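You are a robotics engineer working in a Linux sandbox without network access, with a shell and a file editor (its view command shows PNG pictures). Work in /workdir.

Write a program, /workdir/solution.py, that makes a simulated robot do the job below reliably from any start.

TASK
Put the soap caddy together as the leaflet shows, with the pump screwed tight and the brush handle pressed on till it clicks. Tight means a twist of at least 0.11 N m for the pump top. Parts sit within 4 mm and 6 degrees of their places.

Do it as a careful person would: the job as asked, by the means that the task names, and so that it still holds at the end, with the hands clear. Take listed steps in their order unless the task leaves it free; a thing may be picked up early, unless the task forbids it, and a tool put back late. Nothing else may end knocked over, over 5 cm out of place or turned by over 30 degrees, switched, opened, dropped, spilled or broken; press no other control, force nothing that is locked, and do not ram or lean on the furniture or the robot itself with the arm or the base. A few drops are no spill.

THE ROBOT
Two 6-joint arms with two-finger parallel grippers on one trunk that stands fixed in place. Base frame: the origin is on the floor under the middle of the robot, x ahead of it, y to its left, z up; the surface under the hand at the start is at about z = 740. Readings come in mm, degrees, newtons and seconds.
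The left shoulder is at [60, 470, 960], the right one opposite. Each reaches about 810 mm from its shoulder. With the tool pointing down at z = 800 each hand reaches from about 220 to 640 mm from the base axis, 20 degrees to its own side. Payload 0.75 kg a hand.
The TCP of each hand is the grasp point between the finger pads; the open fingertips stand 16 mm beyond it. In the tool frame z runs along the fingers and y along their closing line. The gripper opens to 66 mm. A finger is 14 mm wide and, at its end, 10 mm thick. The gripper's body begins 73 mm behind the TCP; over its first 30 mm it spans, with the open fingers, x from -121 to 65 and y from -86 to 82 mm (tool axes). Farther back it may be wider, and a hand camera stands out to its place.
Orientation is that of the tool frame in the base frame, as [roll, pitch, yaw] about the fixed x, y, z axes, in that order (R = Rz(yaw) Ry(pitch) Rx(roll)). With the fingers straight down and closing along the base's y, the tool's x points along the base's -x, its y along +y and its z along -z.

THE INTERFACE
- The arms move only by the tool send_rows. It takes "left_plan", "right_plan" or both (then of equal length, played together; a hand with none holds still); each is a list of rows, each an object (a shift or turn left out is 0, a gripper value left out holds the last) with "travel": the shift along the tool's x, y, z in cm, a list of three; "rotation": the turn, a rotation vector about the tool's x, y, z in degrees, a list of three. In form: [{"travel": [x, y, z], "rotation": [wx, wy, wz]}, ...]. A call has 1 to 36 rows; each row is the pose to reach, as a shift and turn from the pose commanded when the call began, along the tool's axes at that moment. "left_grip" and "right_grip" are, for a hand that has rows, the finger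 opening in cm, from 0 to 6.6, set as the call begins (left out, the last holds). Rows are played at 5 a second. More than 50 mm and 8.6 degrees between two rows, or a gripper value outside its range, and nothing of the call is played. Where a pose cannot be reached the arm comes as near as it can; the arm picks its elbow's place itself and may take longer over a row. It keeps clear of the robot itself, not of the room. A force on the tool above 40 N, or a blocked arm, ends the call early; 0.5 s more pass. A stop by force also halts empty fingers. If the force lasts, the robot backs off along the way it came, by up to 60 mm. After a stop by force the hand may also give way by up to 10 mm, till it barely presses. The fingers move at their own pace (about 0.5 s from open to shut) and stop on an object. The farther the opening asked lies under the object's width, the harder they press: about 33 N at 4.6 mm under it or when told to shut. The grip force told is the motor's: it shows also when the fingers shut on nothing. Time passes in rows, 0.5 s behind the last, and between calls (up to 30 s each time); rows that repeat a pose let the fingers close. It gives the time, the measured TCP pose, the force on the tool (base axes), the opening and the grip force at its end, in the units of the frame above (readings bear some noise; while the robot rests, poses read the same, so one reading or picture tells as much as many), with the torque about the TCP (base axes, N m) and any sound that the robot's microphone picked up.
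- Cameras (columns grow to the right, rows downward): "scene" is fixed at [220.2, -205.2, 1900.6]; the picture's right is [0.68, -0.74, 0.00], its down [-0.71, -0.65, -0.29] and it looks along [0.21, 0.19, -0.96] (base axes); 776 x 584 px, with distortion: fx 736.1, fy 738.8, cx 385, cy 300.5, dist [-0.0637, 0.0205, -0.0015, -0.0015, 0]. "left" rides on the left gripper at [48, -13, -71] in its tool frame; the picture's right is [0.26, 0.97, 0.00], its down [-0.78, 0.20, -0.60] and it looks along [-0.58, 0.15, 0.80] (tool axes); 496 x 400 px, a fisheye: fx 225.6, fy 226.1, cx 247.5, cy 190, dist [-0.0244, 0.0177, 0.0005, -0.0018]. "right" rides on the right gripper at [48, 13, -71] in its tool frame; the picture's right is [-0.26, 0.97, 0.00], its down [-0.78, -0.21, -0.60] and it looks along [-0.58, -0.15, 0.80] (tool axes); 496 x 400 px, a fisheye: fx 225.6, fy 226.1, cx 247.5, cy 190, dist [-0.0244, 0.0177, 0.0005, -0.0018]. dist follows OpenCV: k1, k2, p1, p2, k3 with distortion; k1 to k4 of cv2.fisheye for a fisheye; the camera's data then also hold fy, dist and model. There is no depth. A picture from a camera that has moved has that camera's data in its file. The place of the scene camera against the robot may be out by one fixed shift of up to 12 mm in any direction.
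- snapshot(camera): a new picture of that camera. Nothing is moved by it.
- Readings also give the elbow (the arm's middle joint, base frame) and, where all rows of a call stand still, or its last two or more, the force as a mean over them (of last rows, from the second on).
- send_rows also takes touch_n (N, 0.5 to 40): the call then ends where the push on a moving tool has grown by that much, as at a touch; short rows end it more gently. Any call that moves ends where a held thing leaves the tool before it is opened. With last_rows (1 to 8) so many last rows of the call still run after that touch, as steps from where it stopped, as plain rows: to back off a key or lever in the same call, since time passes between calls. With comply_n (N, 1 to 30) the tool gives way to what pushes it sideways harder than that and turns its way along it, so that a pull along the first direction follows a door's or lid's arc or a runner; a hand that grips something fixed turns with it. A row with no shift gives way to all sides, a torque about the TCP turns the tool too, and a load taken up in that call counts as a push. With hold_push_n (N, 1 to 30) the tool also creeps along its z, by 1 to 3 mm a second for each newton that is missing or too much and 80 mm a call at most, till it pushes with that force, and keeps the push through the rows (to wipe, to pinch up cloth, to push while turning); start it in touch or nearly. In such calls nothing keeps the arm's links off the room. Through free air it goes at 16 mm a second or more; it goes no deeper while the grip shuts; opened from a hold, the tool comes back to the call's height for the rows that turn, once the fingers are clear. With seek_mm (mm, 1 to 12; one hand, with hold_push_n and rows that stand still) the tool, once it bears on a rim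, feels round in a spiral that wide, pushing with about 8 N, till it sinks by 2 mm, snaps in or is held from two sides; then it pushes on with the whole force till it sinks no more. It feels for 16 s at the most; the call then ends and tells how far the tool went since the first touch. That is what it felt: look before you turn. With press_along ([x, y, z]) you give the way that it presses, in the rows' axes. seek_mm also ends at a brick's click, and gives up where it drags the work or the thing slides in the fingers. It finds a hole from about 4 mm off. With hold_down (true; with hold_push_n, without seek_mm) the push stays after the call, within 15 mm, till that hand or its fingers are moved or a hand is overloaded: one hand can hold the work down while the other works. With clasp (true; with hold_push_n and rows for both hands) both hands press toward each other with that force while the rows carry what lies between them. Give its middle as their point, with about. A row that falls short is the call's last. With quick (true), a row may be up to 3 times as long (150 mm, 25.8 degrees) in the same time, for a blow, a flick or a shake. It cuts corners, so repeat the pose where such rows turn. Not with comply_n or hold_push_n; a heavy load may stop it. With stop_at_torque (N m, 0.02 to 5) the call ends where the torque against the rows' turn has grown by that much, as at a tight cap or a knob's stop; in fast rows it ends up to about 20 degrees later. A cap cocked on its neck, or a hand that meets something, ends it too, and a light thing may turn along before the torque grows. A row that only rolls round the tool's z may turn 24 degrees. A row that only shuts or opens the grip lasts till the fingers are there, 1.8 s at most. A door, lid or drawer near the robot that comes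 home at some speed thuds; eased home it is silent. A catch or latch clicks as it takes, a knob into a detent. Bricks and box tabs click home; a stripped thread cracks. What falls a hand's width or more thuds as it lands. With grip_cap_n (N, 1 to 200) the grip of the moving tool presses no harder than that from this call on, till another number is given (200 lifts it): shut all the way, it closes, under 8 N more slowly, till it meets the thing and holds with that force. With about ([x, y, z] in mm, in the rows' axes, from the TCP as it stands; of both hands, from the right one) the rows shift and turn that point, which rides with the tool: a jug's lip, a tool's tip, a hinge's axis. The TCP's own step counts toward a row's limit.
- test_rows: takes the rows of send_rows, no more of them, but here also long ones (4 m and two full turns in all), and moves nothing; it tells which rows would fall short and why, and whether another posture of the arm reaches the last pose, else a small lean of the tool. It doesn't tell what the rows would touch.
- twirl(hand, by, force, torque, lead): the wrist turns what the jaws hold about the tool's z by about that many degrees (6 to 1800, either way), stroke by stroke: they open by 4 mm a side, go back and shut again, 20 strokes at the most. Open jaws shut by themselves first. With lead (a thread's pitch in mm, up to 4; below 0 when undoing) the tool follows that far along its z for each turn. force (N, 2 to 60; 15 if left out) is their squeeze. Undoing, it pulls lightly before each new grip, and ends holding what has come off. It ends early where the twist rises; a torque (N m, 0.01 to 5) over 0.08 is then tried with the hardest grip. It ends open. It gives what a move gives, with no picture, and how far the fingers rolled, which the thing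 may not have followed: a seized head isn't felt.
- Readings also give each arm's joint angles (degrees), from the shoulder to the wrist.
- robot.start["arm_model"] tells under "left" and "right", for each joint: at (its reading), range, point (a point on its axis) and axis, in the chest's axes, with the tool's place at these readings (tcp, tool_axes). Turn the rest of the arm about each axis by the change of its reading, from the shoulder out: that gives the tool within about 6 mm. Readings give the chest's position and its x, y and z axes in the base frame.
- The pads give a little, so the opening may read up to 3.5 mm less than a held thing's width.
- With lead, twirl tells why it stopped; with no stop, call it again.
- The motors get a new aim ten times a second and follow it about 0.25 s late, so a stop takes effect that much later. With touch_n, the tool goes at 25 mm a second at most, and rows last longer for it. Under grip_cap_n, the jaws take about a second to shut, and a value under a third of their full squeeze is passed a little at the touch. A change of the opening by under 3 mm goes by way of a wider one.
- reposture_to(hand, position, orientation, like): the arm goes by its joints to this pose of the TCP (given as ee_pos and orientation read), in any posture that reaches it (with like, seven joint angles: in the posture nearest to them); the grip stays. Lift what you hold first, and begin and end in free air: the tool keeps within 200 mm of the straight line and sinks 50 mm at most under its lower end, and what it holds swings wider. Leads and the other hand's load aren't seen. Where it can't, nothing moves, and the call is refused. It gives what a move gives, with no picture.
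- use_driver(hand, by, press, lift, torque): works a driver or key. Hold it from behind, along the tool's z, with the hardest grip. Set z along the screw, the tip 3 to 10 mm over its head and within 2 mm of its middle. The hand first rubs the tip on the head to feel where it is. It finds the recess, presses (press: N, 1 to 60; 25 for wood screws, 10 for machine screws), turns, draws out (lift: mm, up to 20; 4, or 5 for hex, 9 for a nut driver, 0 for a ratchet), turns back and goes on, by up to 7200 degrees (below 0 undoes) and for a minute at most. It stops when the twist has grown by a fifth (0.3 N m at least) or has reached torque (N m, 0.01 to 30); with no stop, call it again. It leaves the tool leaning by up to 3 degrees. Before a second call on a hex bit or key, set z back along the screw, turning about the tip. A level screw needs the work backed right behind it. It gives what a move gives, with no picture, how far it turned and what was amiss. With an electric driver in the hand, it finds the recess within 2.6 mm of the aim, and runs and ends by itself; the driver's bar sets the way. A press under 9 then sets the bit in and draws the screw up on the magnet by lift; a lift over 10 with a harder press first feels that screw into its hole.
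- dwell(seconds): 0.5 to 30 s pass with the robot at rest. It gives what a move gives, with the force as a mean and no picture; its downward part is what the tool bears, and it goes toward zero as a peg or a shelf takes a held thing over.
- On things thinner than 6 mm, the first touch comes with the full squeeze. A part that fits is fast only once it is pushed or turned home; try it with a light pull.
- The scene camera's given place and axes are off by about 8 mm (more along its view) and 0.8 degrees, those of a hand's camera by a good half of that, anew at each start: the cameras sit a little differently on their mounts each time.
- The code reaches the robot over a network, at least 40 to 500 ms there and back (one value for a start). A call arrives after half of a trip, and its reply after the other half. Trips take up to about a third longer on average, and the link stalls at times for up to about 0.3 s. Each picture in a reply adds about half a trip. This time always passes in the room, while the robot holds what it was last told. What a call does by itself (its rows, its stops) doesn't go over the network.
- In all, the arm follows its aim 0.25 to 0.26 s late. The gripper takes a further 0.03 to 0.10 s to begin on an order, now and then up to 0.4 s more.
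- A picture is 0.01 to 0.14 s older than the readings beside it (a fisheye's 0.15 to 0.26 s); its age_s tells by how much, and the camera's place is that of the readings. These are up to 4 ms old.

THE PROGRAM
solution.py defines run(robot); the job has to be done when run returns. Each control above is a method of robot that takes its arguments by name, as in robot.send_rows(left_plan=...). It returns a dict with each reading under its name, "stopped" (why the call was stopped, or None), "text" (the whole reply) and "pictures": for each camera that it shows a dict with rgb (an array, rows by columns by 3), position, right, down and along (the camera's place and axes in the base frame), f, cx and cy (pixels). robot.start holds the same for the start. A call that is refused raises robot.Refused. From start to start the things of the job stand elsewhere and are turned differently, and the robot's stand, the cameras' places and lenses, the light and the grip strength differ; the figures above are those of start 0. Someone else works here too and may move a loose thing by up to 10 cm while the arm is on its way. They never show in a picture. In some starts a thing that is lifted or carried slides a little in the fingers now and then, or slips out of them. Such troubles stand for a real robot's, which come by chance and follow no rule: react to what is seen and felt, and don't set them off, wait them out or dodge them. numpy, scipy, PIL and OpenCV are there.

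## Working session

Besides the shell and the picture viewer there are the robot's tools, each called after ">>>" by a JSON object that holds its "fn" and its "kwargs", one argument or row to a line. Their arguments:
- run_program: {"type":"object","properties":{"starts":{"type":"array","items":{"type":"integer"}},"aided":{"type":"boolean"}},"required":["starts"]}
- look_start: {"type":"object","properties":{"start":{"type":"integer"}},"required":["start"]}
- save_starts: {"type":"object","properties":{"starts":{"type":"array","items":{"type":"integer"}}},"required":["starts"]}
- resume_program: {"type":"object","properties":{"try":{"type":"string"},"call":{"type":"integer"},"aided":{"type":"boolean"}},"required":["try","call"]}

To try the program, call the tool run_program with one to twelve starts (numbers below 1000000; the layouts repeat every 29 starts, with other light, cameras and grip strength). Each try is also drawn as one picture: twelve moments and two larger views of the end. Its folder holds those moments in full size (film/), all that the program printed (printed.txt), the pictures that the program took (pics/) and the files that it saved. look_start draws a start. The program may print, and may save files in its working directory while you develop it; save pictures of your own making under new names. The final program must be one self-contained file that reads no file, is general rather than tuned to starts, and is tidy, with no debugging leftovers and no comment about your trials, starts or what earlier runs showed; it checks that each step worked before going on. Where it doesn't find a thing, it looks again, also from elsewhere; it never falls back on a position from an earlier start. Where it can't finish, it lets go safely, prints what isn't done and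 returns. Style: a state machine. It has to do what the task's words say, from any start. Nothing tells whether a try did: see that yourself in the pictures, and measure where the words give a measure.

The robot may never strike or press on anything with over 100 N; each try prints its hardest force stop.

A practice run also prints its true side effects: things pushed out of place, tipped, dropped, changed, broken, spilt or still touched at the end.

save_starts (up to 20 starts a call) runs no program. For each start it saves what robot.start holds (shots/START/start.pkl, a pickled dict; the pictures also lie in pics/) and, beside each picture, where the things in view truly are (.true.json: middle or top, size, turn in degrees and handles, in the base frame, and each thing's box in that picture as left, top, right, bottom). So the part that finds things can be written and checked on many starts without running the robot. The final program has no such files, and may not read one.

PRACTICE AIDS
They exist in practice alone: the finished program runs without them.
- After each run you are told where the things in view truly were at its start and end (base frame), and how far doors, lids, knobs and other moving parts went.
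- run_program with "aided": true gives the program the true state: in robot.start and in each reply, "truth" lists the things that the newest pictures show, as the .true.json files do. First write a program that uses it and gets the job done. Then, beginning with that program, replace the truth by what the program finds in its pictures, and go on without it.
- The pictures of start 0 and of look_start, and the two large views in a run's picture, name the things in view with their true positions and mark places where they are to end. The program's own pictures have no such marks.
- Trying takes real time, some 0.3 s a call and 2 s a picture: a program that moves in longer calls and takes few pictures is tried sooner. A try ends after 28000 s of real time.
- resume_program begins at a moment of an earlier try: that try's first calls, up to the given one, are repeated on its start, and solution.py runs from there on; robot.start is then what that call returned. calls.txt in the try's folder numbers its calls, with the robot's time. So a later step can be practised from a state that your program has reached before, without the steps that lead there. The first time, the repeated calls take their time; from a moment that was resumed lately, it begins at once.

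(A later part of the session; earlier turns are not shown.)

>>> {"fn": "run_program", "kwargs": {
  "starts": [191,192,193,194,195,196,197,198,199,200],
  "aided": true
}}

```text
start 191: the program ran to its end; ended at 1133 s after 482 calls; force stops 0; side effects: none; picture: runs/043_start191/film.png
truly, at the start (base frame, mm): drip dish middle [368.0, -2.0, 758.0], turned -91.0 degrees; bamboo grid middle [476.0, -18.0, 744.0], turned -87.0 degrees; caddy frame middle [545.0, 246.0, 770.0], turned 100.0 degrees; bamboo partition middle [596.0, 0.0, 785.0], turned -83.0 degrees; bamboo partition middle [602.0, -45.0, 785.0], turned -83.0 degrees; soap bottle middle [300.0, -193.0, 795.0], turned -30.0 degrees; brush head middle [391.0, -226.0, 761.0], turned -103.0 degrees; cloth rail middle [385.0, 296.0, 747.0], turned -97.0 degrees; pump top middle [513.0, 35.0, 756.0], turned 94.0 degrees; brush handle middle [571.0, -160.0, 767.0], turned -85.0 degrees; check valve middle [350.0, 417.0, 754.0], turned -90.0 degrees; hose nozzle middle [455.0, 440.0, 762.0], turned -90.0 degrees; check valve middle [350.0, 465.0, 754.0], turned -90.0 degrees; hose nozzle middle [455.0, 510.0, 762.0], turned -90.0 degrees; parts stand middle [602.0, -50.0, 781.0], turned -83.0 degrees; compression nut middle [360.0, 535.0, 751.0], turned -90.0 degrees
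truly, at the end (base frame, mm): drip dish middle [368.0, -2.0, 758.0], turned -91.0 degrees; bamboo grid middle [355.0, -1.0, 754.0], turned -92.0 degrees; caddy frame middle [355.0, -1.0, 788.0], turned 89.0 degrees; bamboo partition middle [353.0, -42.0, 795.0], turned -91.0 degrees; bamboo partition middle [355.0, 40.0, 795.0], turned -91.0 degrees; soap bottle middle [357.0, 70.0, 813.0], turned 141.0 degrees; brush head middle [353.0, -72.0, 779.0], turned -54.0 degrees; cloth rail middle [407.0, -3.0, 822.0], turned -91.0 degrees; pump top middle [346.0, 69.0, 847.0], turned -88.0 degrees; brush handle middle [353.0, -72.0, 818.0], turned -56.0 degrees; check valve middle [350.0, 465.0, 754.0], turned -90.0 degrees; teal mailer left front ear middle [274.0, -484.0, 741.0], turned to -0.0 degrees (shut 90.0, open 0.0); check valve middle [350.0, 417.0, 754.0], turned -90.0 degrees; compression nut middle [360.0, 535.0, 751.0], turned -90.0 degrees; teal mailer left outer wall middle [363.0, -475.0, 741.0], turned to -0.0 degrees (shut 90.0, open 0.0); teal mailer left wall top middle [363.0, -440.0, 741.0], turned to 0.0 degrees (shut 90.0, open 0.0)
truly, parts that move: teal mailer left front ear turns from 90 (shut) to 0 (open) degrees: -0 at the start, -0 to -0 on the way, -0 at the end; teal mailer left outer wall turns from 90 (shut) to 0 (open) degrees: -0 at the start, -0 to -0 on the way, -0 at the end; teal mailer left wall top turns from 90 (shut) to 0 (open) degrees: 0 at the start, 0 to 0 on the way, 0 at the end; teal mailer left inner wall turns from 90 (shut) to 0 (open) degrees: 0 at the start, 0 to 0 on the way, 0 at the end; teal mailer front wall turns from 90 (shut) to 0 (open) degrees: 0 at the start, 0 to 0 on the way, 0 at the end; teal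 mailer left back ear turns from 90 (shut) to 0 (open) degrees: 0 at the start, 0 to 0 on the way, 0 at the end
The head has moved.
In insert: the rail catches
The soap caddy is together.
calls 482 real 2231 {'send_rows': 1288, 'snapshot': 272, 'dwell': 3} 22:40:01 MB 344 cpu 345

start 192: the program ran to its end; ended at 1462 s after 634 calls; force stops 0; side effects: none; picture: runs/043_start192/film.png
truly, at the start (base frame, mm): drip dish middle [373.0, 1.0, 758.0], turned -81.0 degrees; bamboo grid middle [513.0, -119.0, 744.0], turned -102.0 degrees; caddy frame middle [558.0, 288.0, 770.0], turned 113.0 degrees; bamboo partition middle [620.0, -196.0, 785.0], turned -92.0 degrees; bamboo partition middle [618.0, -241.0, 785.0], turned -92.0 degrees; soap bottle middle [327.0, -198.0, 795.0], turned 109.0 degrees; brush head middle [413.0, -225.0, 761.0], turned -96.0 degrees; cloth rail middle [372.0, 239.0, 747.0], turned -94.0 degrees; pump top middle [549.0, -99.0, 764.0], turned -136.0 degrees; brush handle middle [500.0, -288.0, 767.0], turned -91.0 degrees; check valve middle [350.0, 367.0, 754.0], turned -90.0 degrees; hose nozzle middle [455.0, 390.0, 762.0], turned -90.0 degrees; check valve middle [350.0, 415.0, 754.0], turned -90.0 degrees; hose nozzle middle [455.0, 460.0, 762.0], turned -90.0 degrees; compression nut middle [360.0, 485.0, 751.0], turned -90.0 degrees; parts stand middle [618.0, -246.0, 781.0], turned -92.0 degrees
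truly, at the end (base frame, mm): drip dish middle [374.0, 1.0, 758.0], turned -82.0 degrees; bamboo grid middle [360.0, 0.0, 754.0], turned -82.0 degrees; caddy frame middle [360.0, -1.0, 788.0], turned 98.0 degrees; bamboo partition middle [366.0, -41.0, 795.0], turned -81.0 degrees; bamboo partition middle [354.0, 40.0, 795.0], turned -81.0 degrees; soap bottle middle [352.0, 68.0, 813.0], turned -58.0 degrees; brush head middle [369.0, -71.0, 779.0], turned -25.0 degrees; cloth rail middle [410.0, 6.0, 822.0], turned -81.0 degrees; pump top middle [341.0, 66.0, 847.0], turned -81.0 degrees; brush handle middle [369.0, -71.0, 818.0], turned -7.0 degrees; compression nut middle [360.0, 485.0, 751.0], turned -90.0 degrees; check valve middle [350.0, 415.0, 754.0], turned -90.0 degrees; teal mailer left front ear middle [274.0, -534.0, 741.0], turned to -0.0 degrees (shut 90.0, open 0.0); teal mailer left inner wall middle [363.0, -456.0, 741.0], turned to 0.0 degrees (shut 90.0, open 0.0); teal mailer left wall top middle [363.0, -490.0, 741.0], turned to 0.0 degrees (shut 90.0, open 0.0); teal mailer left outer wall middle [363.0, -525.0, 741.0], turned to -0.0 degrees (shut 90.0, open 0.0)
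truly, parts that move: teal mailer left inner wall turns from 90 (shut) to 0 (open) degrees: 0 at the start, 0 to 0 on the way, 0 at the end; teal mailer left wall top turns from 90 (shut) to 0 (open) degrees: 0 at the start, 0 to 0 on the way, 0 at the end; teal mailer left front ear turns from 90 (shut) to 0 (open) degrees: -0 at the start, -0 to -0 on the way, -0 at the end; teal mailer left outer wall turns from 90 (shut) to 0 (open) degrees: -0 at the start, -0 to -0 on the way, -0 at the end; teal mailer left back ear turns from 90 (shut) to 0 (open) degrees: 0 at the start, 0 to 0 on the way, 0 at the end; teal mailer front wall turns from 90 (shut) to 0 (open) degrees: 0 at the start, 0 to 0 on the way, 0 at the end; teal mailer left lid wing turns from 90 (shut) to 0 (open) degrees: 0 at the start, 0 to 0 on the way, 0 at the end
In insert: the grid catches
In press: the partition 1 doesn't go home
In insert: the partition 1 catches
In insert: the partition 1 catches
In insert: the partition 1 catches
In insert: the partition 2 catches
The head has slid to the fingertips.
In press: the head doesn't go home
The soap caddy is together.
calls 634 real 2934 {'send_rows': 1777, 'snapshot': 307, 'dwell': 21} 22:51:03 MB 364 cpu 463

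start 193: the program ran to its end; ended at 1418 s after 508 calls; force stops 0; side effects: none; picture: runs/043_start193/film.png
truly, at the start (base frame, mm): drip dish middle [366.0, 96.0, 758.0], turned -91.0 degrees; bamboo grid middle [535.0, 144.0, 744.0], turned 89.0 degrees; caddy frame middle [627.0, 366.0, 770.0], turned 54.0 degrees; bamboo partition middle [618.0, -30.0, 785.0], turned -93.0 degrees; bamboo partition middle [616.0, -74.0, 785.0], turned -93.0 degrees; soap bottle middle [348.0, -77.0, 795.0], turned 21.0 degrees; brush head middle [406.0, -186.0, 761.0], turned -63.0 degrees; cloth rail middle [450.0, 352.0, 747.0], turned -88.0 degrees; pump top middle [520.0, 151.0, 764.0], turned 55.0 degrees; brush handle middle [515.0, -27.0, 767.0], turned 69.0 degrees; teal mailer left inner wall middle [363.0, -356.0, 741.0], turned to 0.0 degrees (shut 90.0, open 0.0); check valve middle [350.0, 467.0, 754.0], turned -90.0 degrees; teal mailer left wall top middle [363.0, -390.0, 741.0], turned to 0.0 degrees (shut 90.0, open 0.0); parts stand middle [616.0, -79.0, 781.0], turned -93.0 degrees
truly, at the end (base frame, mm): drip dish middle [366.0, 96.0, 758.0], turned -91.0 degrees; bamboo grid middle [352.0, 97.0, 754.0], turned 88.0 degrees; caddy frame middle [352.0, 97.0, 788.0], turned -91.0 degrees; bamboo partition middle [351.0, 56.0, 795.0], turned -91.0 degrees; bamboo partition middle [353.0, 137.0, 795.0], turned -91.0 degrees; soap bottle middle [354.0, 166.0, 813.0], turned -50.0 degrees; brush head middle [351.0, 25.0, 779.0], turned -15.0 degrees; cloth rail middle [403.0, 95.0, 822.0], turned -91.0 degrees; pump top middle [343.0, 166.0, 847.0], turned -91.0 degrees; brush handle middle [351.0, 25.0, 818.0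], turned 98.0 degrees; check valve middle [350.0, 467.0, 754.0], turned -90.0 degrees; check valve middle [350.0, 515.0, 754.0], turned -90.0 degrees; teal mailer left front ear middle [274.0, -434.0, 741.0], turned to -0.0 degrees (shut 90.0, open 0.0); teal mailer left outer wall middle [363.0, -425.0, 741.0], turned to -0.0 degrees (shut 90.0, open 0.0); teal mailer front wall middle [273.0, -550.0, 741.0], turned to 0.0 degrees (shut 90.0, open 0.0); teal mailer left wall top middle [363.0, -390.0, 741.0], turned to 0.0 degrees (shut 90.0, open 0.0)
truly, parts that move: teal mailer left inner wall turns from 90 (shut) to 0 (open) degrees: 0 at the start, 0 to 0 on the way, 0 at the end; teal mailer left wall top turns from 90 (shut) to 0 (open) degrees: 0 at the start, 0 to 0 on the way, 0 at the end; teal mailer left front ear turns from 90 (shut) to 0 (open) degrees: -0 at the start, -0 to -0 on the way, -0 at the end; teal mailer left outer wall turns from 90 (shut) to 0 (open) degrees: -0 at the start, -0 to -0 on the way, -0 at the end; teal mailer front wall turns from 90 (shut) to 0 (open) degrees: 0 at the start, 0 to 0 on the way, 0 at the end; teal mailer left back ear turns from 90 (shut) to 0 (open) degrees: 0 at the start, 0 to 0 on the way, 0 at the end; teal mailer back wall turns from 90 (shut) to 0 (open) degrees: -0 at the start, -0 to -0 on the way, -0 at the end
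The grid has moved.
In insert: the pump has slid in the fingers
The soap caddy is together.
calls 508 real 2636 {'send_rows': 1550, 'snapshot': 332, 'dwell': 15} 22:45:29 MB 349 cpu 377

start 194: the program ran to its end; ended at 1451 s after 437 calls; force stops 0; side effects: none; picture: runs/043_start194/film.png
truly, at the start (base frame, mm): drip dish middle [422.0, 29.0, 758.0], turned -90.0 degrees; bamboo grid middle [607.0, 46.0, 744.0], turned -105.0 degrees; caddy frame middle [621.0, 346.0, 770.0], turned -110.0 degrees; bamboo partition middle [660.0, -105.0, 785.0], turned -90.0 degrees; bamboo partition middle [660.0, -150.0, 785.0], turned -90.0 degrees; soap bottle middle [384.0, -151.0, 795.0], turned 140.0 degrees; brush head middle [501.0, -248.0, 761.0], turned 49.0 degrees; cloth rail middle [451.0, 271.0, 747.0], turned -101.0 degrees; pump top middle [582.0, -260.0, 756.0], turned -82.0 degrees; brush handle middle [518.0, -120.0, 767.0], turned -8.0 degrees; teal mailer right front ear middle [324.0, -716.0, 741.0], turned to -0.0 degrees (shut 90.0, open 0.0); teal mailer right outer wall middle [413.0, -725.0, 741.0], turned to -0.0 degrees (shut 90.0, open 0.0); teal mailer right wall top middle [413.0, -760.0, 741.0], turned to 0.0 degrees (shut 90.0, open 0.0); teal mailer right inner wall middle [413.0, -794.0, 741.0], turned to 0.0 degrees (shut 90.0, open 0.0); teal mailer front wall middle [323.0, -600.0, 741.0], turned to 0.0 degrees (shut 90.0, open 0.0); seal kit middle [330.0, -920.0, 749.0], turned -86.0 degrees
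truly, at the end (base frame, mm): drip dish middle [422.0, 29.0, 758.0], turned -90.0 degrees; bamboo grid middle [407.0, 30.0, 754.0], turned -90.0 degrees; caddy frame middle [408.0, 30.0, 788.0], turned 90.0 degrees; bamboo partition middle [408.0, -11.0, 795.0], turned -90.0 degrees; bamboo partition middle [407.0, 71.0, 795.0], turned -90.0 degrees; soap bottle middle [406.0, 100.0, 813.0], turned 50.0 degrees; brush head middle [501.0, -248.0, 761.0], turned 49.0 degrees; cloth rail middle [451.0, 271.0, 747.0], turned -101.0 degrees; pump top middle [416.0, 99.0, 859.0], turned 72.0 degrees; brush handle middle [518.0, -120.0, 767.0], turned -8.0 degrees; teal mailer left front ear middle [324.0, -484.0, 741.0], turned to -0.0 degrees (shut 90.0, open 0.0); check valve middle [400.0, 465.0, 754.0], turned -90.0 degrees; check valve middle [400.0, 417.0, 754.0], turned -90.0 degrees; compression nut middle [410.0, 535.0, 751.0], turned -90.0 degrees; teal mailer left outer wall middle [413.0, -475.0, 741.0], turned to -0.0 degrees (shut 90.0, open 0.0); teal mailer left wall top middle [413.0, -440.0, 741.0], turned to 0.0 degrees (shut 90.0, open 0.0)
truly, parts that move: teal mailer right front ear turns from 90 (shut) to 0 (open) degrees: -0 at the start, -0 to -0 on the way, -0 at the end; teal mailer right outer wall turns from 90 (shut) to 0 (open) degrees: -0 at the start, -0 to -0 on the way, -0 at the end; teal mailer right wall top turns from 90 (shut) to 0 (open) degrees: 0 at the start, 0 to 0 on the way, 0 at the end; teal mailer right inner wall turns from 90 (shut) to 0 (open) degrees: 0 at the start, 0 to 0 on the way, 0 at the end; teal mailer front wall turns from 90 (shut) to 0 (open) degrees: 0 at the start, 0 to 0 on the way, 0 at the end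; teal mailer left front ear turns from 90 (shut) to 0 (open) degrees: -0 at the start, -0 to -0 on the way, -0 at the end; teal mailer left outer wall turns from 90 (shut) to 0 (open) degrees: -0 at the start, -0 to -0 on the way, -0 at the end; teal mailer left wall top turns from 90 (shut) to 0 (open) degrees: 0 at the start, 0 to 0 on the way, 0 at the end
The grid has moved.
In check: the pump isn't where it should be
In approach: the pump isn't where it should be
Giving up: the pump isn't to be found
Not done: pump, head, handle, rail.
calls 437 real 2716 {'send_rows': 1365, 'snapshot': 296, 'dwell': 15} 22:46:46 MB 477 cpu 602

start 195: the program ran to its end; ended at 1141 s after 472 calls; force stops 0; side effects: none; picture: runs/043_start195/film.png
truly, at the start (base frame, mm): drip dish middle [422.0, -81.0, 758.0], turned -90.0 degrees; bamboo grid middle [614.0, -12.0, 744.0], turned -161.0 degrees; caddy frame middle [679.0, 212.0, 770.0], turned -139.0 degrees; bamboo partition middle [674.0, -170.0, 785.0], turned -100.0 degrees; bamboo partition middle [666.0, -214.0, 785.0], turned -100.0 degrees; soap bottle middle [576.0, -285.0, 795.0], turned -106.0 degrees; brush head middle [376.0, -319.0, 761.0], turned -167.0 degrees; cloth rail middle [459.0, 165.0, 747.0], turned -84.0 degrees; pump top middle [471.0, -250.0, 756.0], turned 86.0 degrees; brush handle middle [622.0, -362.0, 767.0], turned -158.0 degrees; check valve middle [400.0, 317.0, 754.0], turned -90.0 degrees; teal mailer left inner wall middle [413.0, -506.0, 741.0], turned to 0.0 degrees (shut 90.0, open 0.0); teal mailer left wall top middle [413.0, -540.0, 741.0], turned to 0.0 degrees (shut 90.0, open 0.0); check valve middle [400.0, 365.0, 754.0], turned -90.0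 degrees
truly, at the end (base frame, mm): drip dish middle [421.0, -81.0, 758.0], turned -90.0 degrees; bamboo grid middle [407.0, -80.0, 754.0], turned -90.0 degrees; caddy frame middle [407.0, -81.0, 788.0], turned 91.0 degrees; bamboo partition middle [408.0, -122.0, 795.0], turned -89.0 degrees; bamboo partition middle [406.0, -41.0, 795.0], turned -89.0 degrees; soap bottle middle [406.0, -10.0, 813.0], turned 31.0 degrees; brush head middle [408.0, -152.0, 779.0], turned -106.0 degrees; cloth rail middle [459.0, -81.0, 822.0], turned 90.0 degrees; pump top middle [395.0, -10.0, 848.0], turned -89.0 degrees; brush handle middle [408.0, -152.0, 818.0], turned -84.0 degrees; compression nut middle [410.0, 435.0, 751.0], turned -90.0 degrees; teal mailer left front ear middle [324.0, -584.0, 741.0], turned to -0.0 degrees (shut 90.0, open 0.0); teal mailer left inner wall middle [413.0, -506.0, 741.0], turned to 0.0 degrees (shut 90.0, open 0.0); check valve middle [400.0, 365.0, 754.0], turned -90.0 degrees; teal mailer left wall top middle [413.0, -540.0, 741.0], turned to 0.0 degrees (shut 90.0, open 0.0); teal mailer left outer wall middle [413.0, -575.0, 741.0], turned to -0.0 degrees (shut 90.0, open 0.0)
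truly, parts that move: teal mailer left inner wall turns from 90 (shut) to 0 (open) degrees: 0 at the start, 0 to 0 on the way, 0 at the end; teal mailer left wall top turns from 90 (shut) to 0 (open) degrees: 0 at the start, 0 to 0 on the way, 0 at the end; teal mailer left front ear turns from 90 (shut) to 0 (open) degrees: -0 at the start, -0 to -0 on the way, -0 at the end; teal mailer left outer wall turns from 90 (shut) to 0 (open) degrees: -0 at the start, -0 to -0 on the way, -0 at the end; teal mailer front wall turns from 90 (shut) to 0 (open) degrees: 0 at the start, 0 to 0 on the way, 0 at the end; teal mailer left back ear turns from 90 (shut) to 0 (open) degrees: 0 at the start, 0 to 0 on the way, 0 at the end; teal mailer left lid wing turns from 90 (shut) to 0 (open) degrees: 0 at the start, 0 to 0 on the way, 0 at the end
The soap caddy is together.
calls 472 real 2248 {'send_rows': 1311, 'snapshot': 259} 22:39:00 MB 344 cpu 328

start 196: the program ran to its end; ended at 1469 s after 598 calls; force stops 0; side effects: none; picture: runs/043_start196/film.png
truly, at the start (base frame, mm): drip dish middle [309.0, -14.0, 758.0], turned -91.0 degrees; bamboo grid middle [490.0, 23.0, 744.0], turned -173.0 degrees; caddy frame middle [551.0, 211.0, 770.0], turned 86.0 degrees; bamboo partition middle [546.0, -160.0, 785.0], turned -68.0 degrees; bamboo partition middle [563.0, -202.0, 785.0], turned -68.0 degrees; soap bottle middle [341.0, -186.0, 795.0], turned -98.0 degrees; brush head middle [334.0, -298.0, 761.0], turned 45.0 degrees; cloth rail middle [373.0, 234.0, 747.0], turned -62.0 degrees; pump top middle [429.0, -32.0, 756.0], turned 46.0 degrees; brush handle middle [473.0, -186.0, 767.0], turned 100.0 degrees; parts stand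 middle [565.0, -207.0, 781.0], turned -68.0 degrees; teal mailer left inner wall middle [313.0, -456.0, 741.0], turned to 0.0 degrees (shut 90.0, open 0.0); teal mailer left wall top middle [313.0, -490.0, 741.0], turned to 0.0 degrees (shut 90.0, open 0.0); teal mailer left outer wall middle [313.0, -525.0, 741.0], turned to -0.0 degrees (shut 90.0, open 0.0); teal mailer left back ear middle [402.0, -534.0, 741.0], turned to 0.0 degrees (shut 90.0, open 0.0); check valve middle [300.0, 367.0, 754.0], turned -90.0 degrees
truly, at the end (base frame, mm): drip dish middle [309.0, -13.0, 758.0], turned -91.0 degrees; bamboo grid middle [295.0, -13.0, 754.0], turned 89.0 degrees; caddy frame middle [294.0, -12.0, 788.0], turned 89.0 degrees; bamboo partition middle [293.0, -53.0, 795.0], turned -91.0 degrees; bamboo partition middle [295.0, 28.0, 795.0], turned -91.0 degrees; soap bottle middle [294.0, 59.0, 813.0], turned -8.0 degrees; brush head middle [294.0, -84.0, 779.0], turned 103.0 degrees; cloth rail middle [346.0, -14.0, 822.0], turned 89.0 degrees; pump top middle [283.0, 59.0, 848.0], turned -89.0 degrees; brush handle middle [294.0, -84.0, 818.0], turned 128.0 degrees; compression nut middle [310.0, 485.0, 751.0], turned -90.0 degrees; check valve middle [300.0, 415.0, 754.0], turned -90.0 degrees; teal mailer left inner wall middle [313.0, -456.0, 741.0], turned to 0.0 degrees (shut 90.0, open 0.0); teal mailer left wall top middle [313.0, -490.0, 741.0], turned to 0.0 degrees (shut 90.0, open 0.0); hose nozzle middle [405.0, 460.0, 762.0], turned -90.0 degrees; teal mailer left outer wall middle [313.0, -525.0, 741.0], turned to -0.0 degrees (shut 90.0, open 0.0)
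truly, parts that move: teal mailer left inner wall turns from 90 (shut) to 0 (open) degrees: 0 at the start, 0 to 0 on the way, 0 at the end; teal mailer left wall top turns from 90 (shut) to 0 (open) degrees: 0 at the start, 0 to 0 on the way, 0 at the end; teal mailer left outer wall turns from 90 (shut) to 0 (open) degrees: -0 at the start, -0 to -0 on the way, -0 at the end; teal mailer left back ear turns from 90 (shut) to 0 (open) degrees: 0 at the start, 0 to 0 on the way, 0 at the end; teal mailer left front ear turns from 90 (shut) to 0 (open) degrees: -0 at the start, -0 to -0 on the way, -0 at the end; teal mailer front wall turns from 90 (shut) to 0 (open) degrees: 0 at the start, 0 to 0 on the way, 0 at the end; teal mailer left lid wing turns from 90 (shut) to 0 (open) degrees: 0 at the start, 0 to 0 on the way, 0 at the end
In insert: the frame catches
In insert: the pump has slid in the fingers
In insert: the bottle isn't where it should be
In wind: the pump isn't where it should be
The soap caddy is together.
calls 598 real 2981 {'send_rows': 1732, 'snapshot': 301, 'dwell': 39} 22:51:48 MB 358 cpu 512

start 197: the program ran to its end; ended at 1041 s after 449 calls; force stops 0; side effects: none; picture: runs/043_start197/film.png
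truly, at the start (base frame, mm): drip dish middle [316.0, -26.0, 758.0], turned -95.0 degrees; bamboo grid middle [516.0, -57.0, 744.0], turned 18.0 degrees; caddy frame middle [549.0, 255.0, 770.0], turned 69.0 degrees; bamboo partition middle [565.0, -152.0, 785.0], turned -90.0 degrees; bamboo partition middle [565.0, -197.0, 785.0], turned -90.0 degrees; soap bottle middle [283.0, -267.0, 795.0], turned -122.0 degrees; brush head middle [398.0, -209.0, 761.0], turned -110.0 degrees; cloth rail middle [342.0, 253.0, 747.0], turned -93.0 degrees; pump top middle [607.0, -249.0, 756.0], turned 65.0 degrees; brush handle middle [476.0, -261.0, 767.0], turned 167.0 degrees; parts stand middle [565.0, -202.0, 781.0], turned -90.0 degrees; teal mailer left inner wall middle [313.0, -456.0, 741.0], turned to 0.0 degrees (shut 90.0, open 0.0); teal mailer left wall top middle [313.0, -490.0, 741.0], turned to 0.0 degrees (shut 90.0, open 0.0); check valve middle [300.0, 367.0, 754.0], turned -90.0 degrees; teal mailer left back ear middle [402.0, -534.0, 741.0], turned to 0.0 degrees (shut 90.0, open 0.0); teal mailer left outer wall middle [313.0, -525.0, 741.0], turned to -0.0 degrees (shut 90.0, open 0.0)
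truly, at the end (base frame, mm): drip dish middle [316.0, -26.0, 758.0], turned -95.0 degrees; bamboo grid middle [302.0, -25.0, 754.0], turned -95.0 degrees; caddy frame middle [302.0, -24.0, 788.0], turned 85.0 degrees; bamboo partition middle [298.0, -65.0, 795.0], turned 85.0 degrees; bamboo partition middle [305.0, 17.0, 795.0], turned -95.0 degrees; soap bottle middle [309.0, 44.0, 813.0], turned 131.0 degrees; brush head middle [297.0, -95.0, 779.0], turned -55.0 degrees; cloth rail middle [353.0, -29.0, 822.0], turned 85.0 degrees; pump top middle [299.0, 44.0, 847.0], turned -93.0 degrees; brush handle middle [297.0, -95.0, 818.0], turned -153.0 degrees; compression nut middle [310.0, 485.0, 751.0], turned -90.0 degrees; check valve middle [300.0, 415.0, 754.0], turned -90.0 degrees; teal mailer left wall top middle [313.0, -490.0, 741.0], turned to 0.0 degrees (shut 90.0, open 0.0); teal mailer left inner wall middle [313.0, -456.0, 741.0], turned to 0.0 degrees (shut 90.0, open 0.0); hose nozzle middle [405.0, 460.0, 762.0], turned -90.0 degrees; teal mailer left outer wall middle [313.0, -525.0, 741.0], turned to -0.0 degrees (shut 90.0, open 0.0)
truly, parts that move: teal mailer left inner wall turns from 90 (shut) to 0 (open) degrees: 0 at the start, 0 to 0 on the way, 0 at the end; teal mailer left wall top turns from 90 (shut) to 0 (open) degrees: 0 at the start, 0 to 0 on the way, 0 at the end; teal mailer left back ear turns from 90 (shut) to 0 (open) degrees: 0 at the start, 0 to 0 on the way, 0 at the end; teal mailer left outer wall turns from 90 (shut) to 0 (open) degrees: -0 at the start, -0 to -0 on the way, -0 at the end; teal mailer left front ear turns from 90 (shut) to 0 (open) degrees: -0 at the start, -0 to -0 on the way, -0 at the end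; teal mailer left lid wing turns from 90 (shut) to 0 (open) degrees: 0 at the start, 0 to 0 on the way, 0 at the end
The soap caddy is together.
calls 449 real 2061 {'send_rows': 1192, 'snapshot': 238} 22:37:13 MB 357 cpu 324

start 198: the program ran to its end; ended at 1185 s after 506 calls; force stops 0; side effects: none; picture: runs/043_start198/film.png
truly, at the start (base frame, mm): drip dish middle [354.0, 104.0, 758.0], turned -91.0 degrees; bamboo grid middle [496.0, 114.0, 744.0], turned -90.0 degrees; caddy frame middle [511.0, 363.0, 770.0], turned -64.0 degrees; bamboo partition middle [556.0, -39.0, 785.0], turned -90.0 degrees; bamboo partition middle [555.0, -84.0, 785.0], turned -90.0 degrees; soap bottle middle [330.0, -131.0, 795.0], turned -81.0 degrees; brush head middle [420.0, -100.0, 761.0], turned 133.0 degrees; cloth rail middle [324.0, 354.0, 747.0], turned -89.0 degrees; pump top middle [560.0, -198.0, 756.0], turned -49.0 degrees; brush handle middle [296.0, -201.0, 767.0], turned -22.0 degrees; teal mailer right wall top middle [313.0, -710.0, 741.0], turned to 0.0 degrees (shut 90.0, open 0.0); teal mailer right outer wall middle [313.0, -675.0, 741.0], turned to -0.0 degrees (shut 90.0, open 0.0); teal mailer right inner wall middle [313.0, -744.0, 741.0], turned to 0.0 degrees (shut 90.0, open 0.0); teal mailer right back ear middle [402.0, -666.0, 741.0], turned to 0.0 degrees (shut 90.0, open 0.0); teal mailer right front ear middle [224.0, -666.0, 741.0], turned to -0.0 degrees (shut 90.0, open 0.0); teal mailer middle [313.0, -550.0, 741.0], turned -90.0 degrees
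truly, at the end (base frame, mm): drip dish middle [354.0, 104.0, 758.0], turned -91.0 degrees; bamboo grid middle [340.0, 104.0, 754.0], turned -91.0 degrees; caddy frame middle [340.0, 105.0, 788.0], turned -91.0 degrees; bamboo partition middle [339.0, 64.0, 795.0], turned -91.0 degrees; bamboo partition middle [341.0, 146.0, 795.0], turned -91.0 degrees; soap bottle middle [343.0, 176.0, 813.0], turned -57.0 degrees; brush head middle [338.0, 35.0, 779.0], turned 174.0 degrees; cloth rail middle [391.0, 103.0, 822.0], turned -91.0 degrees; pump top middle [332.0, 177.0, 847.0], turned -91.0 degrees; brush handle middle [338.0, 35.0, 818.0], turned 7.0 degrees; check valve middle [300.0, 467.0, 754.0], turned -90.0 degrees; check valve middle [300.0, 515.0, 754.0], turned -90.0 degrees; teal mailer left outer wall middle [313.0, -425.0, 741.0], turned to -0.0 degrees (shut 90.0, open 0.0); hose nozzle middle [405.0, 490.0, 762.0], turned -90.0 degrees; teal mailer left wall top middle [313.0, -390.0, 741.0], turned to 0.0 degrees (shut 90.0, open 0.0); teal mailer left front ear middle [224.0, -434.0, 741.0], turned to -0.0 degrees (shut 90.0, open 0.0)
truly, parts that move: teal mailer right wall top turns from 90 (shut) to 0 (open) degrees: 0 at the start, 0 to 0 on the way, 0 at the end; teal mailer right outer wall turns from 90 (shut) to 0 (open) degrees: -0 at the start, -0 to -0 on the way, -0 at the end; teal mailer right inner wall turns from 90 (shut) to 0 (open) degrees: 0 at the start, 0 to 0 on the way, 0 at the end; teal mailer right back ear turns from 90 (shut) to 0 (open) degrees: 0 at the start, 0 to 0 on the way, 0 at the end; teal mailer right front ear turns from 90 (shut) to 0 (open) degrees: -0 at the start, -0 to -0 on the way, -0 at the end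; teal mailer left outer wall turns from 90 (shut) to 0 (open) degrees: -0 at the start, -0 to -0 on the way, -0 at the end; teal mailer left wall top turns from 90 (shut) to 0 (open) degrees: 0 at the start, 0 to 0 on the way, 0 at the end; teal mailer left front ear turns from 90 (shut) to 0 (open) degrees: -0 at the start, -0 to -0 on the way, -0 at the end
In insert: the handle catches
The soap caddy is together.
calls 506 real 2310 {'send_rows': 1389, 'snapshot': 255, 'dwell': 4} 22:40:41 MB 348 cpu 306

start 199: the program ran to its end; ended at 1360 s after 484 calls; force stops 0; side effects: none; picture: runs/043_start199/film.png
truly, at the start (base frame, mm): drip dish middle [340.0, 74.0, 758.0], turned -85.0 degrees; bamboo grid middle [475.0, 99.0, 744.0], turned -87.0 degrees; caddy frame middle [514.0, 386.0, 770.0], turned 78.0 degrees; bamboo partition middle [543.0, -68.0, 785.0], turned -78.0 degrees; bamboo partition middle [553.0, -112.0, 785.0], turned -78.0 degrees; soap bottle middle [403.0, -122.0, 795.0], turned -95.0 degrees; brush head middle [280.0, -105.0, 761.0], turned -175.0 degrees; cloth rail middle [347.0, 305.0, 747.0], turned -90.0 degrees; pump top middle [527.0, 76.0, 752.0], turned -87.0 degrees; brush handle middle [404.0, -196.0, 767.0], turned -59.0 degrees; parts stand middle [554.0, -117.0, 781.0], turned -78.0 degrees; check valve middle [300.0, 467.0, 754.0], turned -90.0 degrees; teal mailer left inner wall middle [313.0, -356.0, 741.0], turned to 0.0 degrees (shut 90.0, open 0.0); hose nozzle middle [405.0, 490.0, 762.0], turned -90.0 degrees; leaflet middle [731.0, 94.0, 873.0], turned -89.0 degrees; teal mailer left wall top middle [313.0, -390.0, 741.0], turned to 0.0 degrees (shut 90.0, open 0.0)
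truly, at the end (base frame, mm): drip dish middle [340.0, 74.0, 758.0], turned -85.0 degrees; bamboo grid middle [326.0, 73.0, 754.0], turned -85.0 degrees; caddy frame middle [327.0, 73.0, 788.0], turned -85.0 degrees; bamboo partition middle [323.0, 114.0, 795.0], turned -85.0 degrees; bamboo partition middle [331.0, 33.0, 795.0], turned -85.0 degrees; soap bottle middle [321.0, 142.0, 813.0], turned 141.0 degrees; brush head middle [333.0, 2.0, 779.0], turned -139.0 degrees; cloth rail middle [377.0, 78.0, 822.0], turned -84.0 degrees; pump top middle [310.0, 141.0, 847.0], turned -83.0 degrees; brush handle middle [333.0, 2.0, 818.0], turned -21.0 degrees; check valve middle [300.0, 467.0, 754.0], turned -90.0 degrees; check valve middle [300.0, 515.0, 754.0], turned -90.0 degrees; teal mailer left outer wall middle [313.0, -425.0, 741.0], turned to -0.0 degrees (shut 90.0, open 0.0); hose nozzle middle [405.0, 490.0, 762.0], turned -90.0 degrees; teal mailer left wall top middle [313.0, -390.0, 741.0], turned to 0.0 degrees (shut 90.0, open 0.0); teal mailer middle [313.0, -550.0, 741.0], turned -90.0 degrees
truly, parts that move: teal mailer left inner wall turns from 90 (shut) to 0 (open) degrees: 0 at the start, 0 to 0 on the way, 0 at the end; teal mailer left wall top turns from 90 (shut) to 0 (open) degrees: 0 at the start, 0 to 0 on the way, 0 at the end; teal mailer left outer wall turns from 90 (shut) to 0 (open) degrees: -0 at the start, -0 to -0 on the way, -0 at the end; teal mailer left front ear turns from 90 (shut) to 0 (open) degrees: -0 at the start, -0 to -0 on the way, -0 at the end; teal mailer front wall turns from 90 (shut) to 0 (open) degrees: 0 at the start, 0 to 0 on the way, 0 at the end; teal mailer left back ear turns from 90 (shut)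 to 0 (open) degrees: 0 at the start, 0 to 0 on the way, 0 at the end; teal mailer left lid wing turns from 90 (shut) to 0 (open) degrees: 0 at the start, 0 to 0 on the way, 0 at the end
In insert: the partition 2 catches
The soap caddy is together.
calls 484 real 2594 {'send_rows': 1522, 'snapshot': 327, 'dwell': 3} 22:45:20 MB 349 cpu 384

start 200: the program ran to its end; ended at 1298 s after 547 calls; force stops 0; side effects: none; picture: runs/043_start200/film.png
truly, at the start (base frame, mm): drip dish middle [330.0, 98.0, 758.0], turned -85.0 degrees; bamboo grid middle [528.0, 112.0, 744.0], turned 19.0 degrees; caddy frame middle [522.0, 353.0, 770.0], turned 56.0 degrees; bamboo partition middle [555.0, -27.0, 785.0], turned -79.0 degrees; bamboo partition middle [564.0, -71.0, 785.0], turned -79.0 degrees; soap bottle middle [349.0, -130.0, 795.0], turned 33.0 degrees; brush head middle [435.0, -77.0, 761.0], turned 155.0 degrees; cloth rail middle [338.0, 343.0, 747.0], turned -87.0 degrees; pump top middle [497.0, 174.0, 752.0], turned -9.0 degrees; brush handle middle [304.0, -213.0, 767.0], turned -40.0 degrees; parts stand middle [564.0, -76.0, 781.0], turned -79.0 degrees; check valve middle [300.0, 467.0, 754.0], turned -90.0 degrees; hose nozzle middle [405.0, 490.0, 762.0], turned -90.0 degrees; check valve middle [300.0, 515.0, 754.0], turned -90.0 degrees; hose nozzle middle [405.0, 560.0, 762.0], turned -90.0 degrees; teal mailer left inner wall middle [313.0, -356.0, 741.0], turned to 0.0 degrees (shut 90.0, open 0.0)
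truly, at the end (base frame, mm): drip dish middle [330.0, 99.0, 758.0], turned -85.0 degrees; bamboo grid middle [316.0, 98.0, 754.0], turned -86.0 degrees; caddy frame middle [316.0, 98.0, 788.0], turned -85.0 degrees; bamboo partition middle [312.0, 139.0, 795.0], turned 95.0 degrees; bamboo partition middle [319.0, 58.0, 795.0], turned -85.0 degrees; soap bottle middle [310.0, 168.0, 813.0], turned 174.0 degrees; brush head middle [323.0, 29.0, 779.0], turned -154.0 degrees; cloth rail middle [370.0, 102.0, 822.0], turned 95.0 degrees; pump top middle [300.0, 167.0, 847.0], turned -82.0 degrees; brush handle middle [323.0, 29.0, 818.0], turned 1.0 degrees; check valve middle [300.0, 467.0, 754.0], turned -90.0 degrees; check valve middle [300.0, 515.0, 754.0], turned -90.0 degrees; hose nozzle middle [405.0, 490.0, 762.0], turned -90.0 degrees; teal mailer left outer wall middle [313.0, -425.0, 741.0], turned to -0.0 degrees (shut 90.0, open 0.0); teal mailer left front ear middle [224.0, -434.0, 741.0], turned to -0.0 degrees (shut 90.0, open 0.0); teal mailer middle [313.0, -550.0, 741.0], turned -90.0 degrees
truly, parts that move: teal mailer left inner wall turns from 90 (shut) to 0 (open) degrees: 0 at the start, 0 to 0 on the way, 0 at the end; teal mailer left outer wall turns from 90 (shut) to 0 (open) degrees: -0 at the start, -0 to -0 on the way, -0 at the end; teal mailer left wall top turns from 90 (shut) to 0 (open) degrees: 0 at the start, 0 to 0 on the way, 0 at the end; teal mailer left front ear turns from 90 (shut) to 0 (open) degrees: -0 at the start, -0 to -0 on the way, -0 at the end; teal mailer front wall turns from 90 (shut) to 0 (open) degrees: 0 at the start, 0 to 0 on the way, 0 at the end; teal mailer left back ear turns from 90 (shut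) to 0 (open) degrees: 0 at the start, 0 to 0 on the way, 0 at the end; teal mailer back wall turns from 90 (shut) to 0 (open) degrees: -0 at the start, -0 to -0 on the way, -0 at the end
In carry: the left arm stopped: stopped in row 17 (left hand): the held thing left the tool; the commanded pose is now the measured one
The bottle has slid to the fingertips.
The soap caddy is together.
calls 547 real 2604 {'send_rows': 1518, 'snapshot': 294, 'dwell': 2} 22:44:57 MB 357 cpu 412
```

```bash
cd /workdir; ls; grep -v -E '^    arrive|^   look' runs/043_start194/trace.txt | cut -c1-200 | tail -80
```

```text
__pycache__
ba.py
ba0.pkl
ba1.pkl
ba2.pkl
ba2.py
ba3.pkl
ba3.py
ba4.pkl
bav.py
chk.py
cm.py
cpix.pkl
cpix2.pkl
cs2.py
cs3.py
cstat.pkl
cstat.py
dev.json
devlib.py
dump.py
dv.py
e1.py
e10.py
e2.py
e3.py
e4.py
e5.py
e6.py
e7.py
e8.py
e9.py
ed.py
ent.py
exp1.py
exp2.py
exp3.py
exp4.py
explib.py
fing.pkl
fing.py
fing2.py
geo.py
jc.py
kin.py
ks.py
mdl.py
mk.sh
mont.py
mv.py
ov.py
ov2.py
p0.txt
p1.txt
parts0.py
pics
pumps.py
pumps0.pkl
pumps1.pkl
rd.py
runs
shots
show.py
solution.py
src
src_v1
src_v2
src_v3
src_v4
src_v5
src_v6
st.py
start0
t.py
t1.py
t10.py
t11.py
t12.py
t13.py
t14.py
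t15.py
t16.py
t17.py
t18.py
t19.py
t2.py
t20.py
t21.py
t22.py
t23.py
t24.py
t25.py
t26.py
t27.py
t28.py
t29.py
t3.py
t30.py
t31.py
t4.py
t5.py
t6.py
t7.py
t8.py
t9.py
tc.py
tf.py
tk.py
tp.py
tp2.py
tp3.py
tr.py
ts.py
tx.py
v
vd.py
vd1.pkl
vd2.pkl
vd2.py
  lowered 48.0 [ 0.   1.2 49.8  0.2  0.  -0. ]
  lowered 36.0 [-0.1  1.2 37.5 -0.2  0.   0. ]
  lowered 24.0 [ 0.4  0.8 24.5 -0.2  0.2  0. ]
  lowered 12.0 [-0.9  0.6 13.2 -0.2  0.3  0. ]
  lowered 0.0 [ 0.1  0.3  1.5 -0.2 -0.1 -0. ]
242 press bottle t=547 real=1101
  pressed [ 0.1  0.4  1.3  0.1  0.9 -0. ] [-1.6, -0.3, 2.1] 0
245 release bottle t=549 real=1110
249 check bottle t=556 real=1120
  placed bottle [ 0.7  0.4  0.8 -0.5  0.4  0. ]
251 choose bottle t=556 real=1127
252 approach pump t=556 real=1134 right cost 2.1 z [ 1.   0.3 -0.2] at [-6.2 -1.7 67.1] w 29.5 to bottle False
260 grip pump t=581 real=1163
  width 28.9 of 29.5 [ 0.4 -1.5  1.2  0.2  0.1 -0.1]
264 lift pump t=590 real=1174
  slid [-0.3 -1.4 -0.1 -0.6 -1.7  0.3] sunk 26.44447650773033 23.987766098783695
266 carry pump t=592 real=1180
267 watch pump t=598 real=1191
268 insert pump t=606 real=1205
  hover [ 1.  -0.5 65.9  0.3  0.1 -0. ] [0.4 1.  0.4 0.4 0.3 3.2]
  settled [-0.2 -0.6 66.1  0.2  0.2 -0. ]
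  lowered 48.5 [-0.2 -0.8 48.7 -0.   0.1  0. ]
  lowered 35.8 [ 0.  -0.7 35.2 -0.   0.1  0. ]
  lowered 23.2 [-0.1 -0.5 22.6 -0.1  0.  -0. ]
  lowered 10.5 [-0.2 -0.6 10.3 -0.2 -0.1 -0. ]
   adopt pump [0.79] [0. 0. 0. 0. 0. 0.]
   adopt pump [0.81, 0.81, 0.81, 0.81, 0.81] [0. 0. 0. 0. 0. 0.]
  hover [ 0.2 -0.4  8.4 -0.3 -0.3  0. ] [0.4 0.9 0.5 0.4 0.3 3.1]
  settled [-0.1 -0.2  8.3 -0.1  0.1  0. ]
  lowered -4.0 [-1.6  0.9  2.9  0.7  0.5 -0. ]
285 press pump t=641 real=1297
  pressed [-1.6  1.2  2.5  0.7  1.1  0. ] [-0.5, -1.4, 9.4] 0
288 release pump t=643 real=1305
292 check pump t=650 real=1317
   adopt pump [0.44] [0. 0. 0. 0. 0. 0.]
   adopt pump [0.4, 0.49, 0.47, 0.54, 0.52] [0. 0. 0. 0. 0. 0.]
   adopt pump [0.43] [-0.1  0.1 -0.  -0.   0.   0. ]
   adopt pump [0.68, 0.38, 0.43, 0.32, 0.44, 0.0] [-0.1  0.1 -0.  -0.   0.   0. ]
   adopt pump [0.41] [-0.1  0.1 -0.  -0.   0.   0. ]
In check: the pump isn't where it should be
294 recover pump t=650 real=1339
298 choose pump t=670 real=1357
298 seek pump t=670 real=1357
   adopt pump [0.52, 0.0, 0.28, 0.0, 0.33, 0.3] [ -2.3   1.9   2.3   1.7  -0.4 135.8]
   adopt pump [0.0, 0.0, 0.2, 0.0, 0.21, 0.0] [-188.9   92.2  269.3  -52.4 -120.8  -91.4]
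   adopt pump [0.0, 0.0, 0.0, 0.0, 0.0, 0.0] [-193.7 -186.6  -34.2   22.    16.  -140. ]
   adopt pump [0.37, 0.32, 0.3, 0.31, 0.27, 0.0] [-0.5 -0.4  0.  -0.  -0.  -0. ]
   adopt pump [0.0, 0.0, 0.0, 0.0, 0.0, 0.0, 0.35] [120.1  11.2 332.1 -36.1 100.2 -46.4]
   adopt pump [0.0, 0.5, 0.46, 0.4, 0.41, 0.5] [-1.  -0.1  0.2 -0.2 -0.2 -0.3]
   adopt pump [0.25, 0.0, 0.0, 0.0, 0.0, 0.0] [-122.4  198.1  233.   -27.5  -98.3   43.4]
   adopt pump [0.0, 0.54, 0.39, 0.54, 0.31, 0.42] [  40.5 -333.9  -44.4  -27.6  -98.3   43.4]
   adopt pump [0.0, 0.6, 0.42, 0.5, 0.73, 0.44] [-35.4 -62.9  23.3 -87.9 -97.7  93.9]
351 choose pump t=980 real=1912
352 approach pump t=980 real=1939 right cost 2.1 z [ 0.5 -0.1 -0.9] at [-3.1  0.8 71.6] w 29.5 to bottle False
   adopt pump [0.57] [0. 0. 0. 0. 0. 0.]
   adopt pump [0.57] [0. 0. 0. 0. 0. 0.]
In approach: the pump isn't where it should be
355 recover pump t=1004 real=1959
359 choose pump t=1011 real=1964
359 seek pump t=1011 real=1964
   adopt pump [0.46, 0.28, 0.0, 0.0, 0.33, 0.33] [ -33.2    4.7    6.1  -23.3   17.9 -154.7]
   adopt pump [0.0, 0.0, 0.0, 0.0, 0.0, 0.0] [-148.8  -23.1 -185.    65.    38.5  -50.7]
   adopt pump [0.0, 0.0, 0.2, 0.22, 0.0, 0.22] [-119.3   60.  -190.1   76.9   36.   -50.6]
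   adopt pump [0.41, 0.0, 0.0, 0.0, 0.0, 0.0] [-0.   0.4  0.4 -0.   0.  -0. ]
   adopt pump [0.0, 0.0, 0.0, 0.0, 0.0, 0.0] [ 78.6  19.  324.4   8.5  77.2  13.3]
   adopt pump [0.47, 0.39, 0.36, 0.37, 0.34, 0.35] [-0.   0.4  0.4 -0.   0.  -0.1]
   adopt pump [0.25, 0.0, 0.0, 0.0, 0.0, 0.0] [-134.4  232.   235.8  -87.8  -97.7   93.9]
   adopt pump [0.0, 0.43, 0.48, 0.44, 0.53, 0.38] [  29.5 -304.9  -41.5  -87.8  -97.7   93.9]
   adopt pump [0.0, 0.36, 0.32, 0.23, 0.0, 0.3] [-40.7 -44.   27.8 -87.8 -97.7  93.9]
   adopt pump [0.33, 0.0, 0.2, 0.0, 0.27, 0.0] [-132.3  263.4  171.2  -87.8  -97.7   93.9]
   adopt pump [0.0, 0.0, 0.0, 0.0, 0.0, 0.0] [   7.3 -202.1  -51.7  -87.8  -97.7   93.9]
   adopt pump [0.0, 0.53, 0.45, 0.4, 0.4, 0.38] [-23.  -86.  -26.9 -87.8 -97.7  93.9]
   adopt pump [0.25, 0.0, 0.0, 0.0, 0.0, 0.24] [-116.3  185.   186.   -87.8  -97.7   93.9]
   adopt pump [0.0, 0.0, 0.0, 0.0, 0.0, 0.0] [-76.    4.4 196.  -87.8 -97.7  93.9]
   adopt pump [0.42, 0.28, 0.34, 0.29, 0.0, 0.32] [ -33.2    4.4    5.9  -23.3   17.8 -154.7]
   adopt pump [0.0, 0.28, 0.31, 0.0, 0.0, 0.0] [-164.6 -177.5 -134.3    4.7  109.2   25.6]
   adopt pump [0.0, 0.0, 0.0, 0.0, 0.37, 0.0] [ 222.5   80.4 -107.2 -134.9   36.5  108. ]
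Giving up: the pump isn't to be found
435 finish pump t=1432 real=2695
Not done: pump, head, handle, rail.
```

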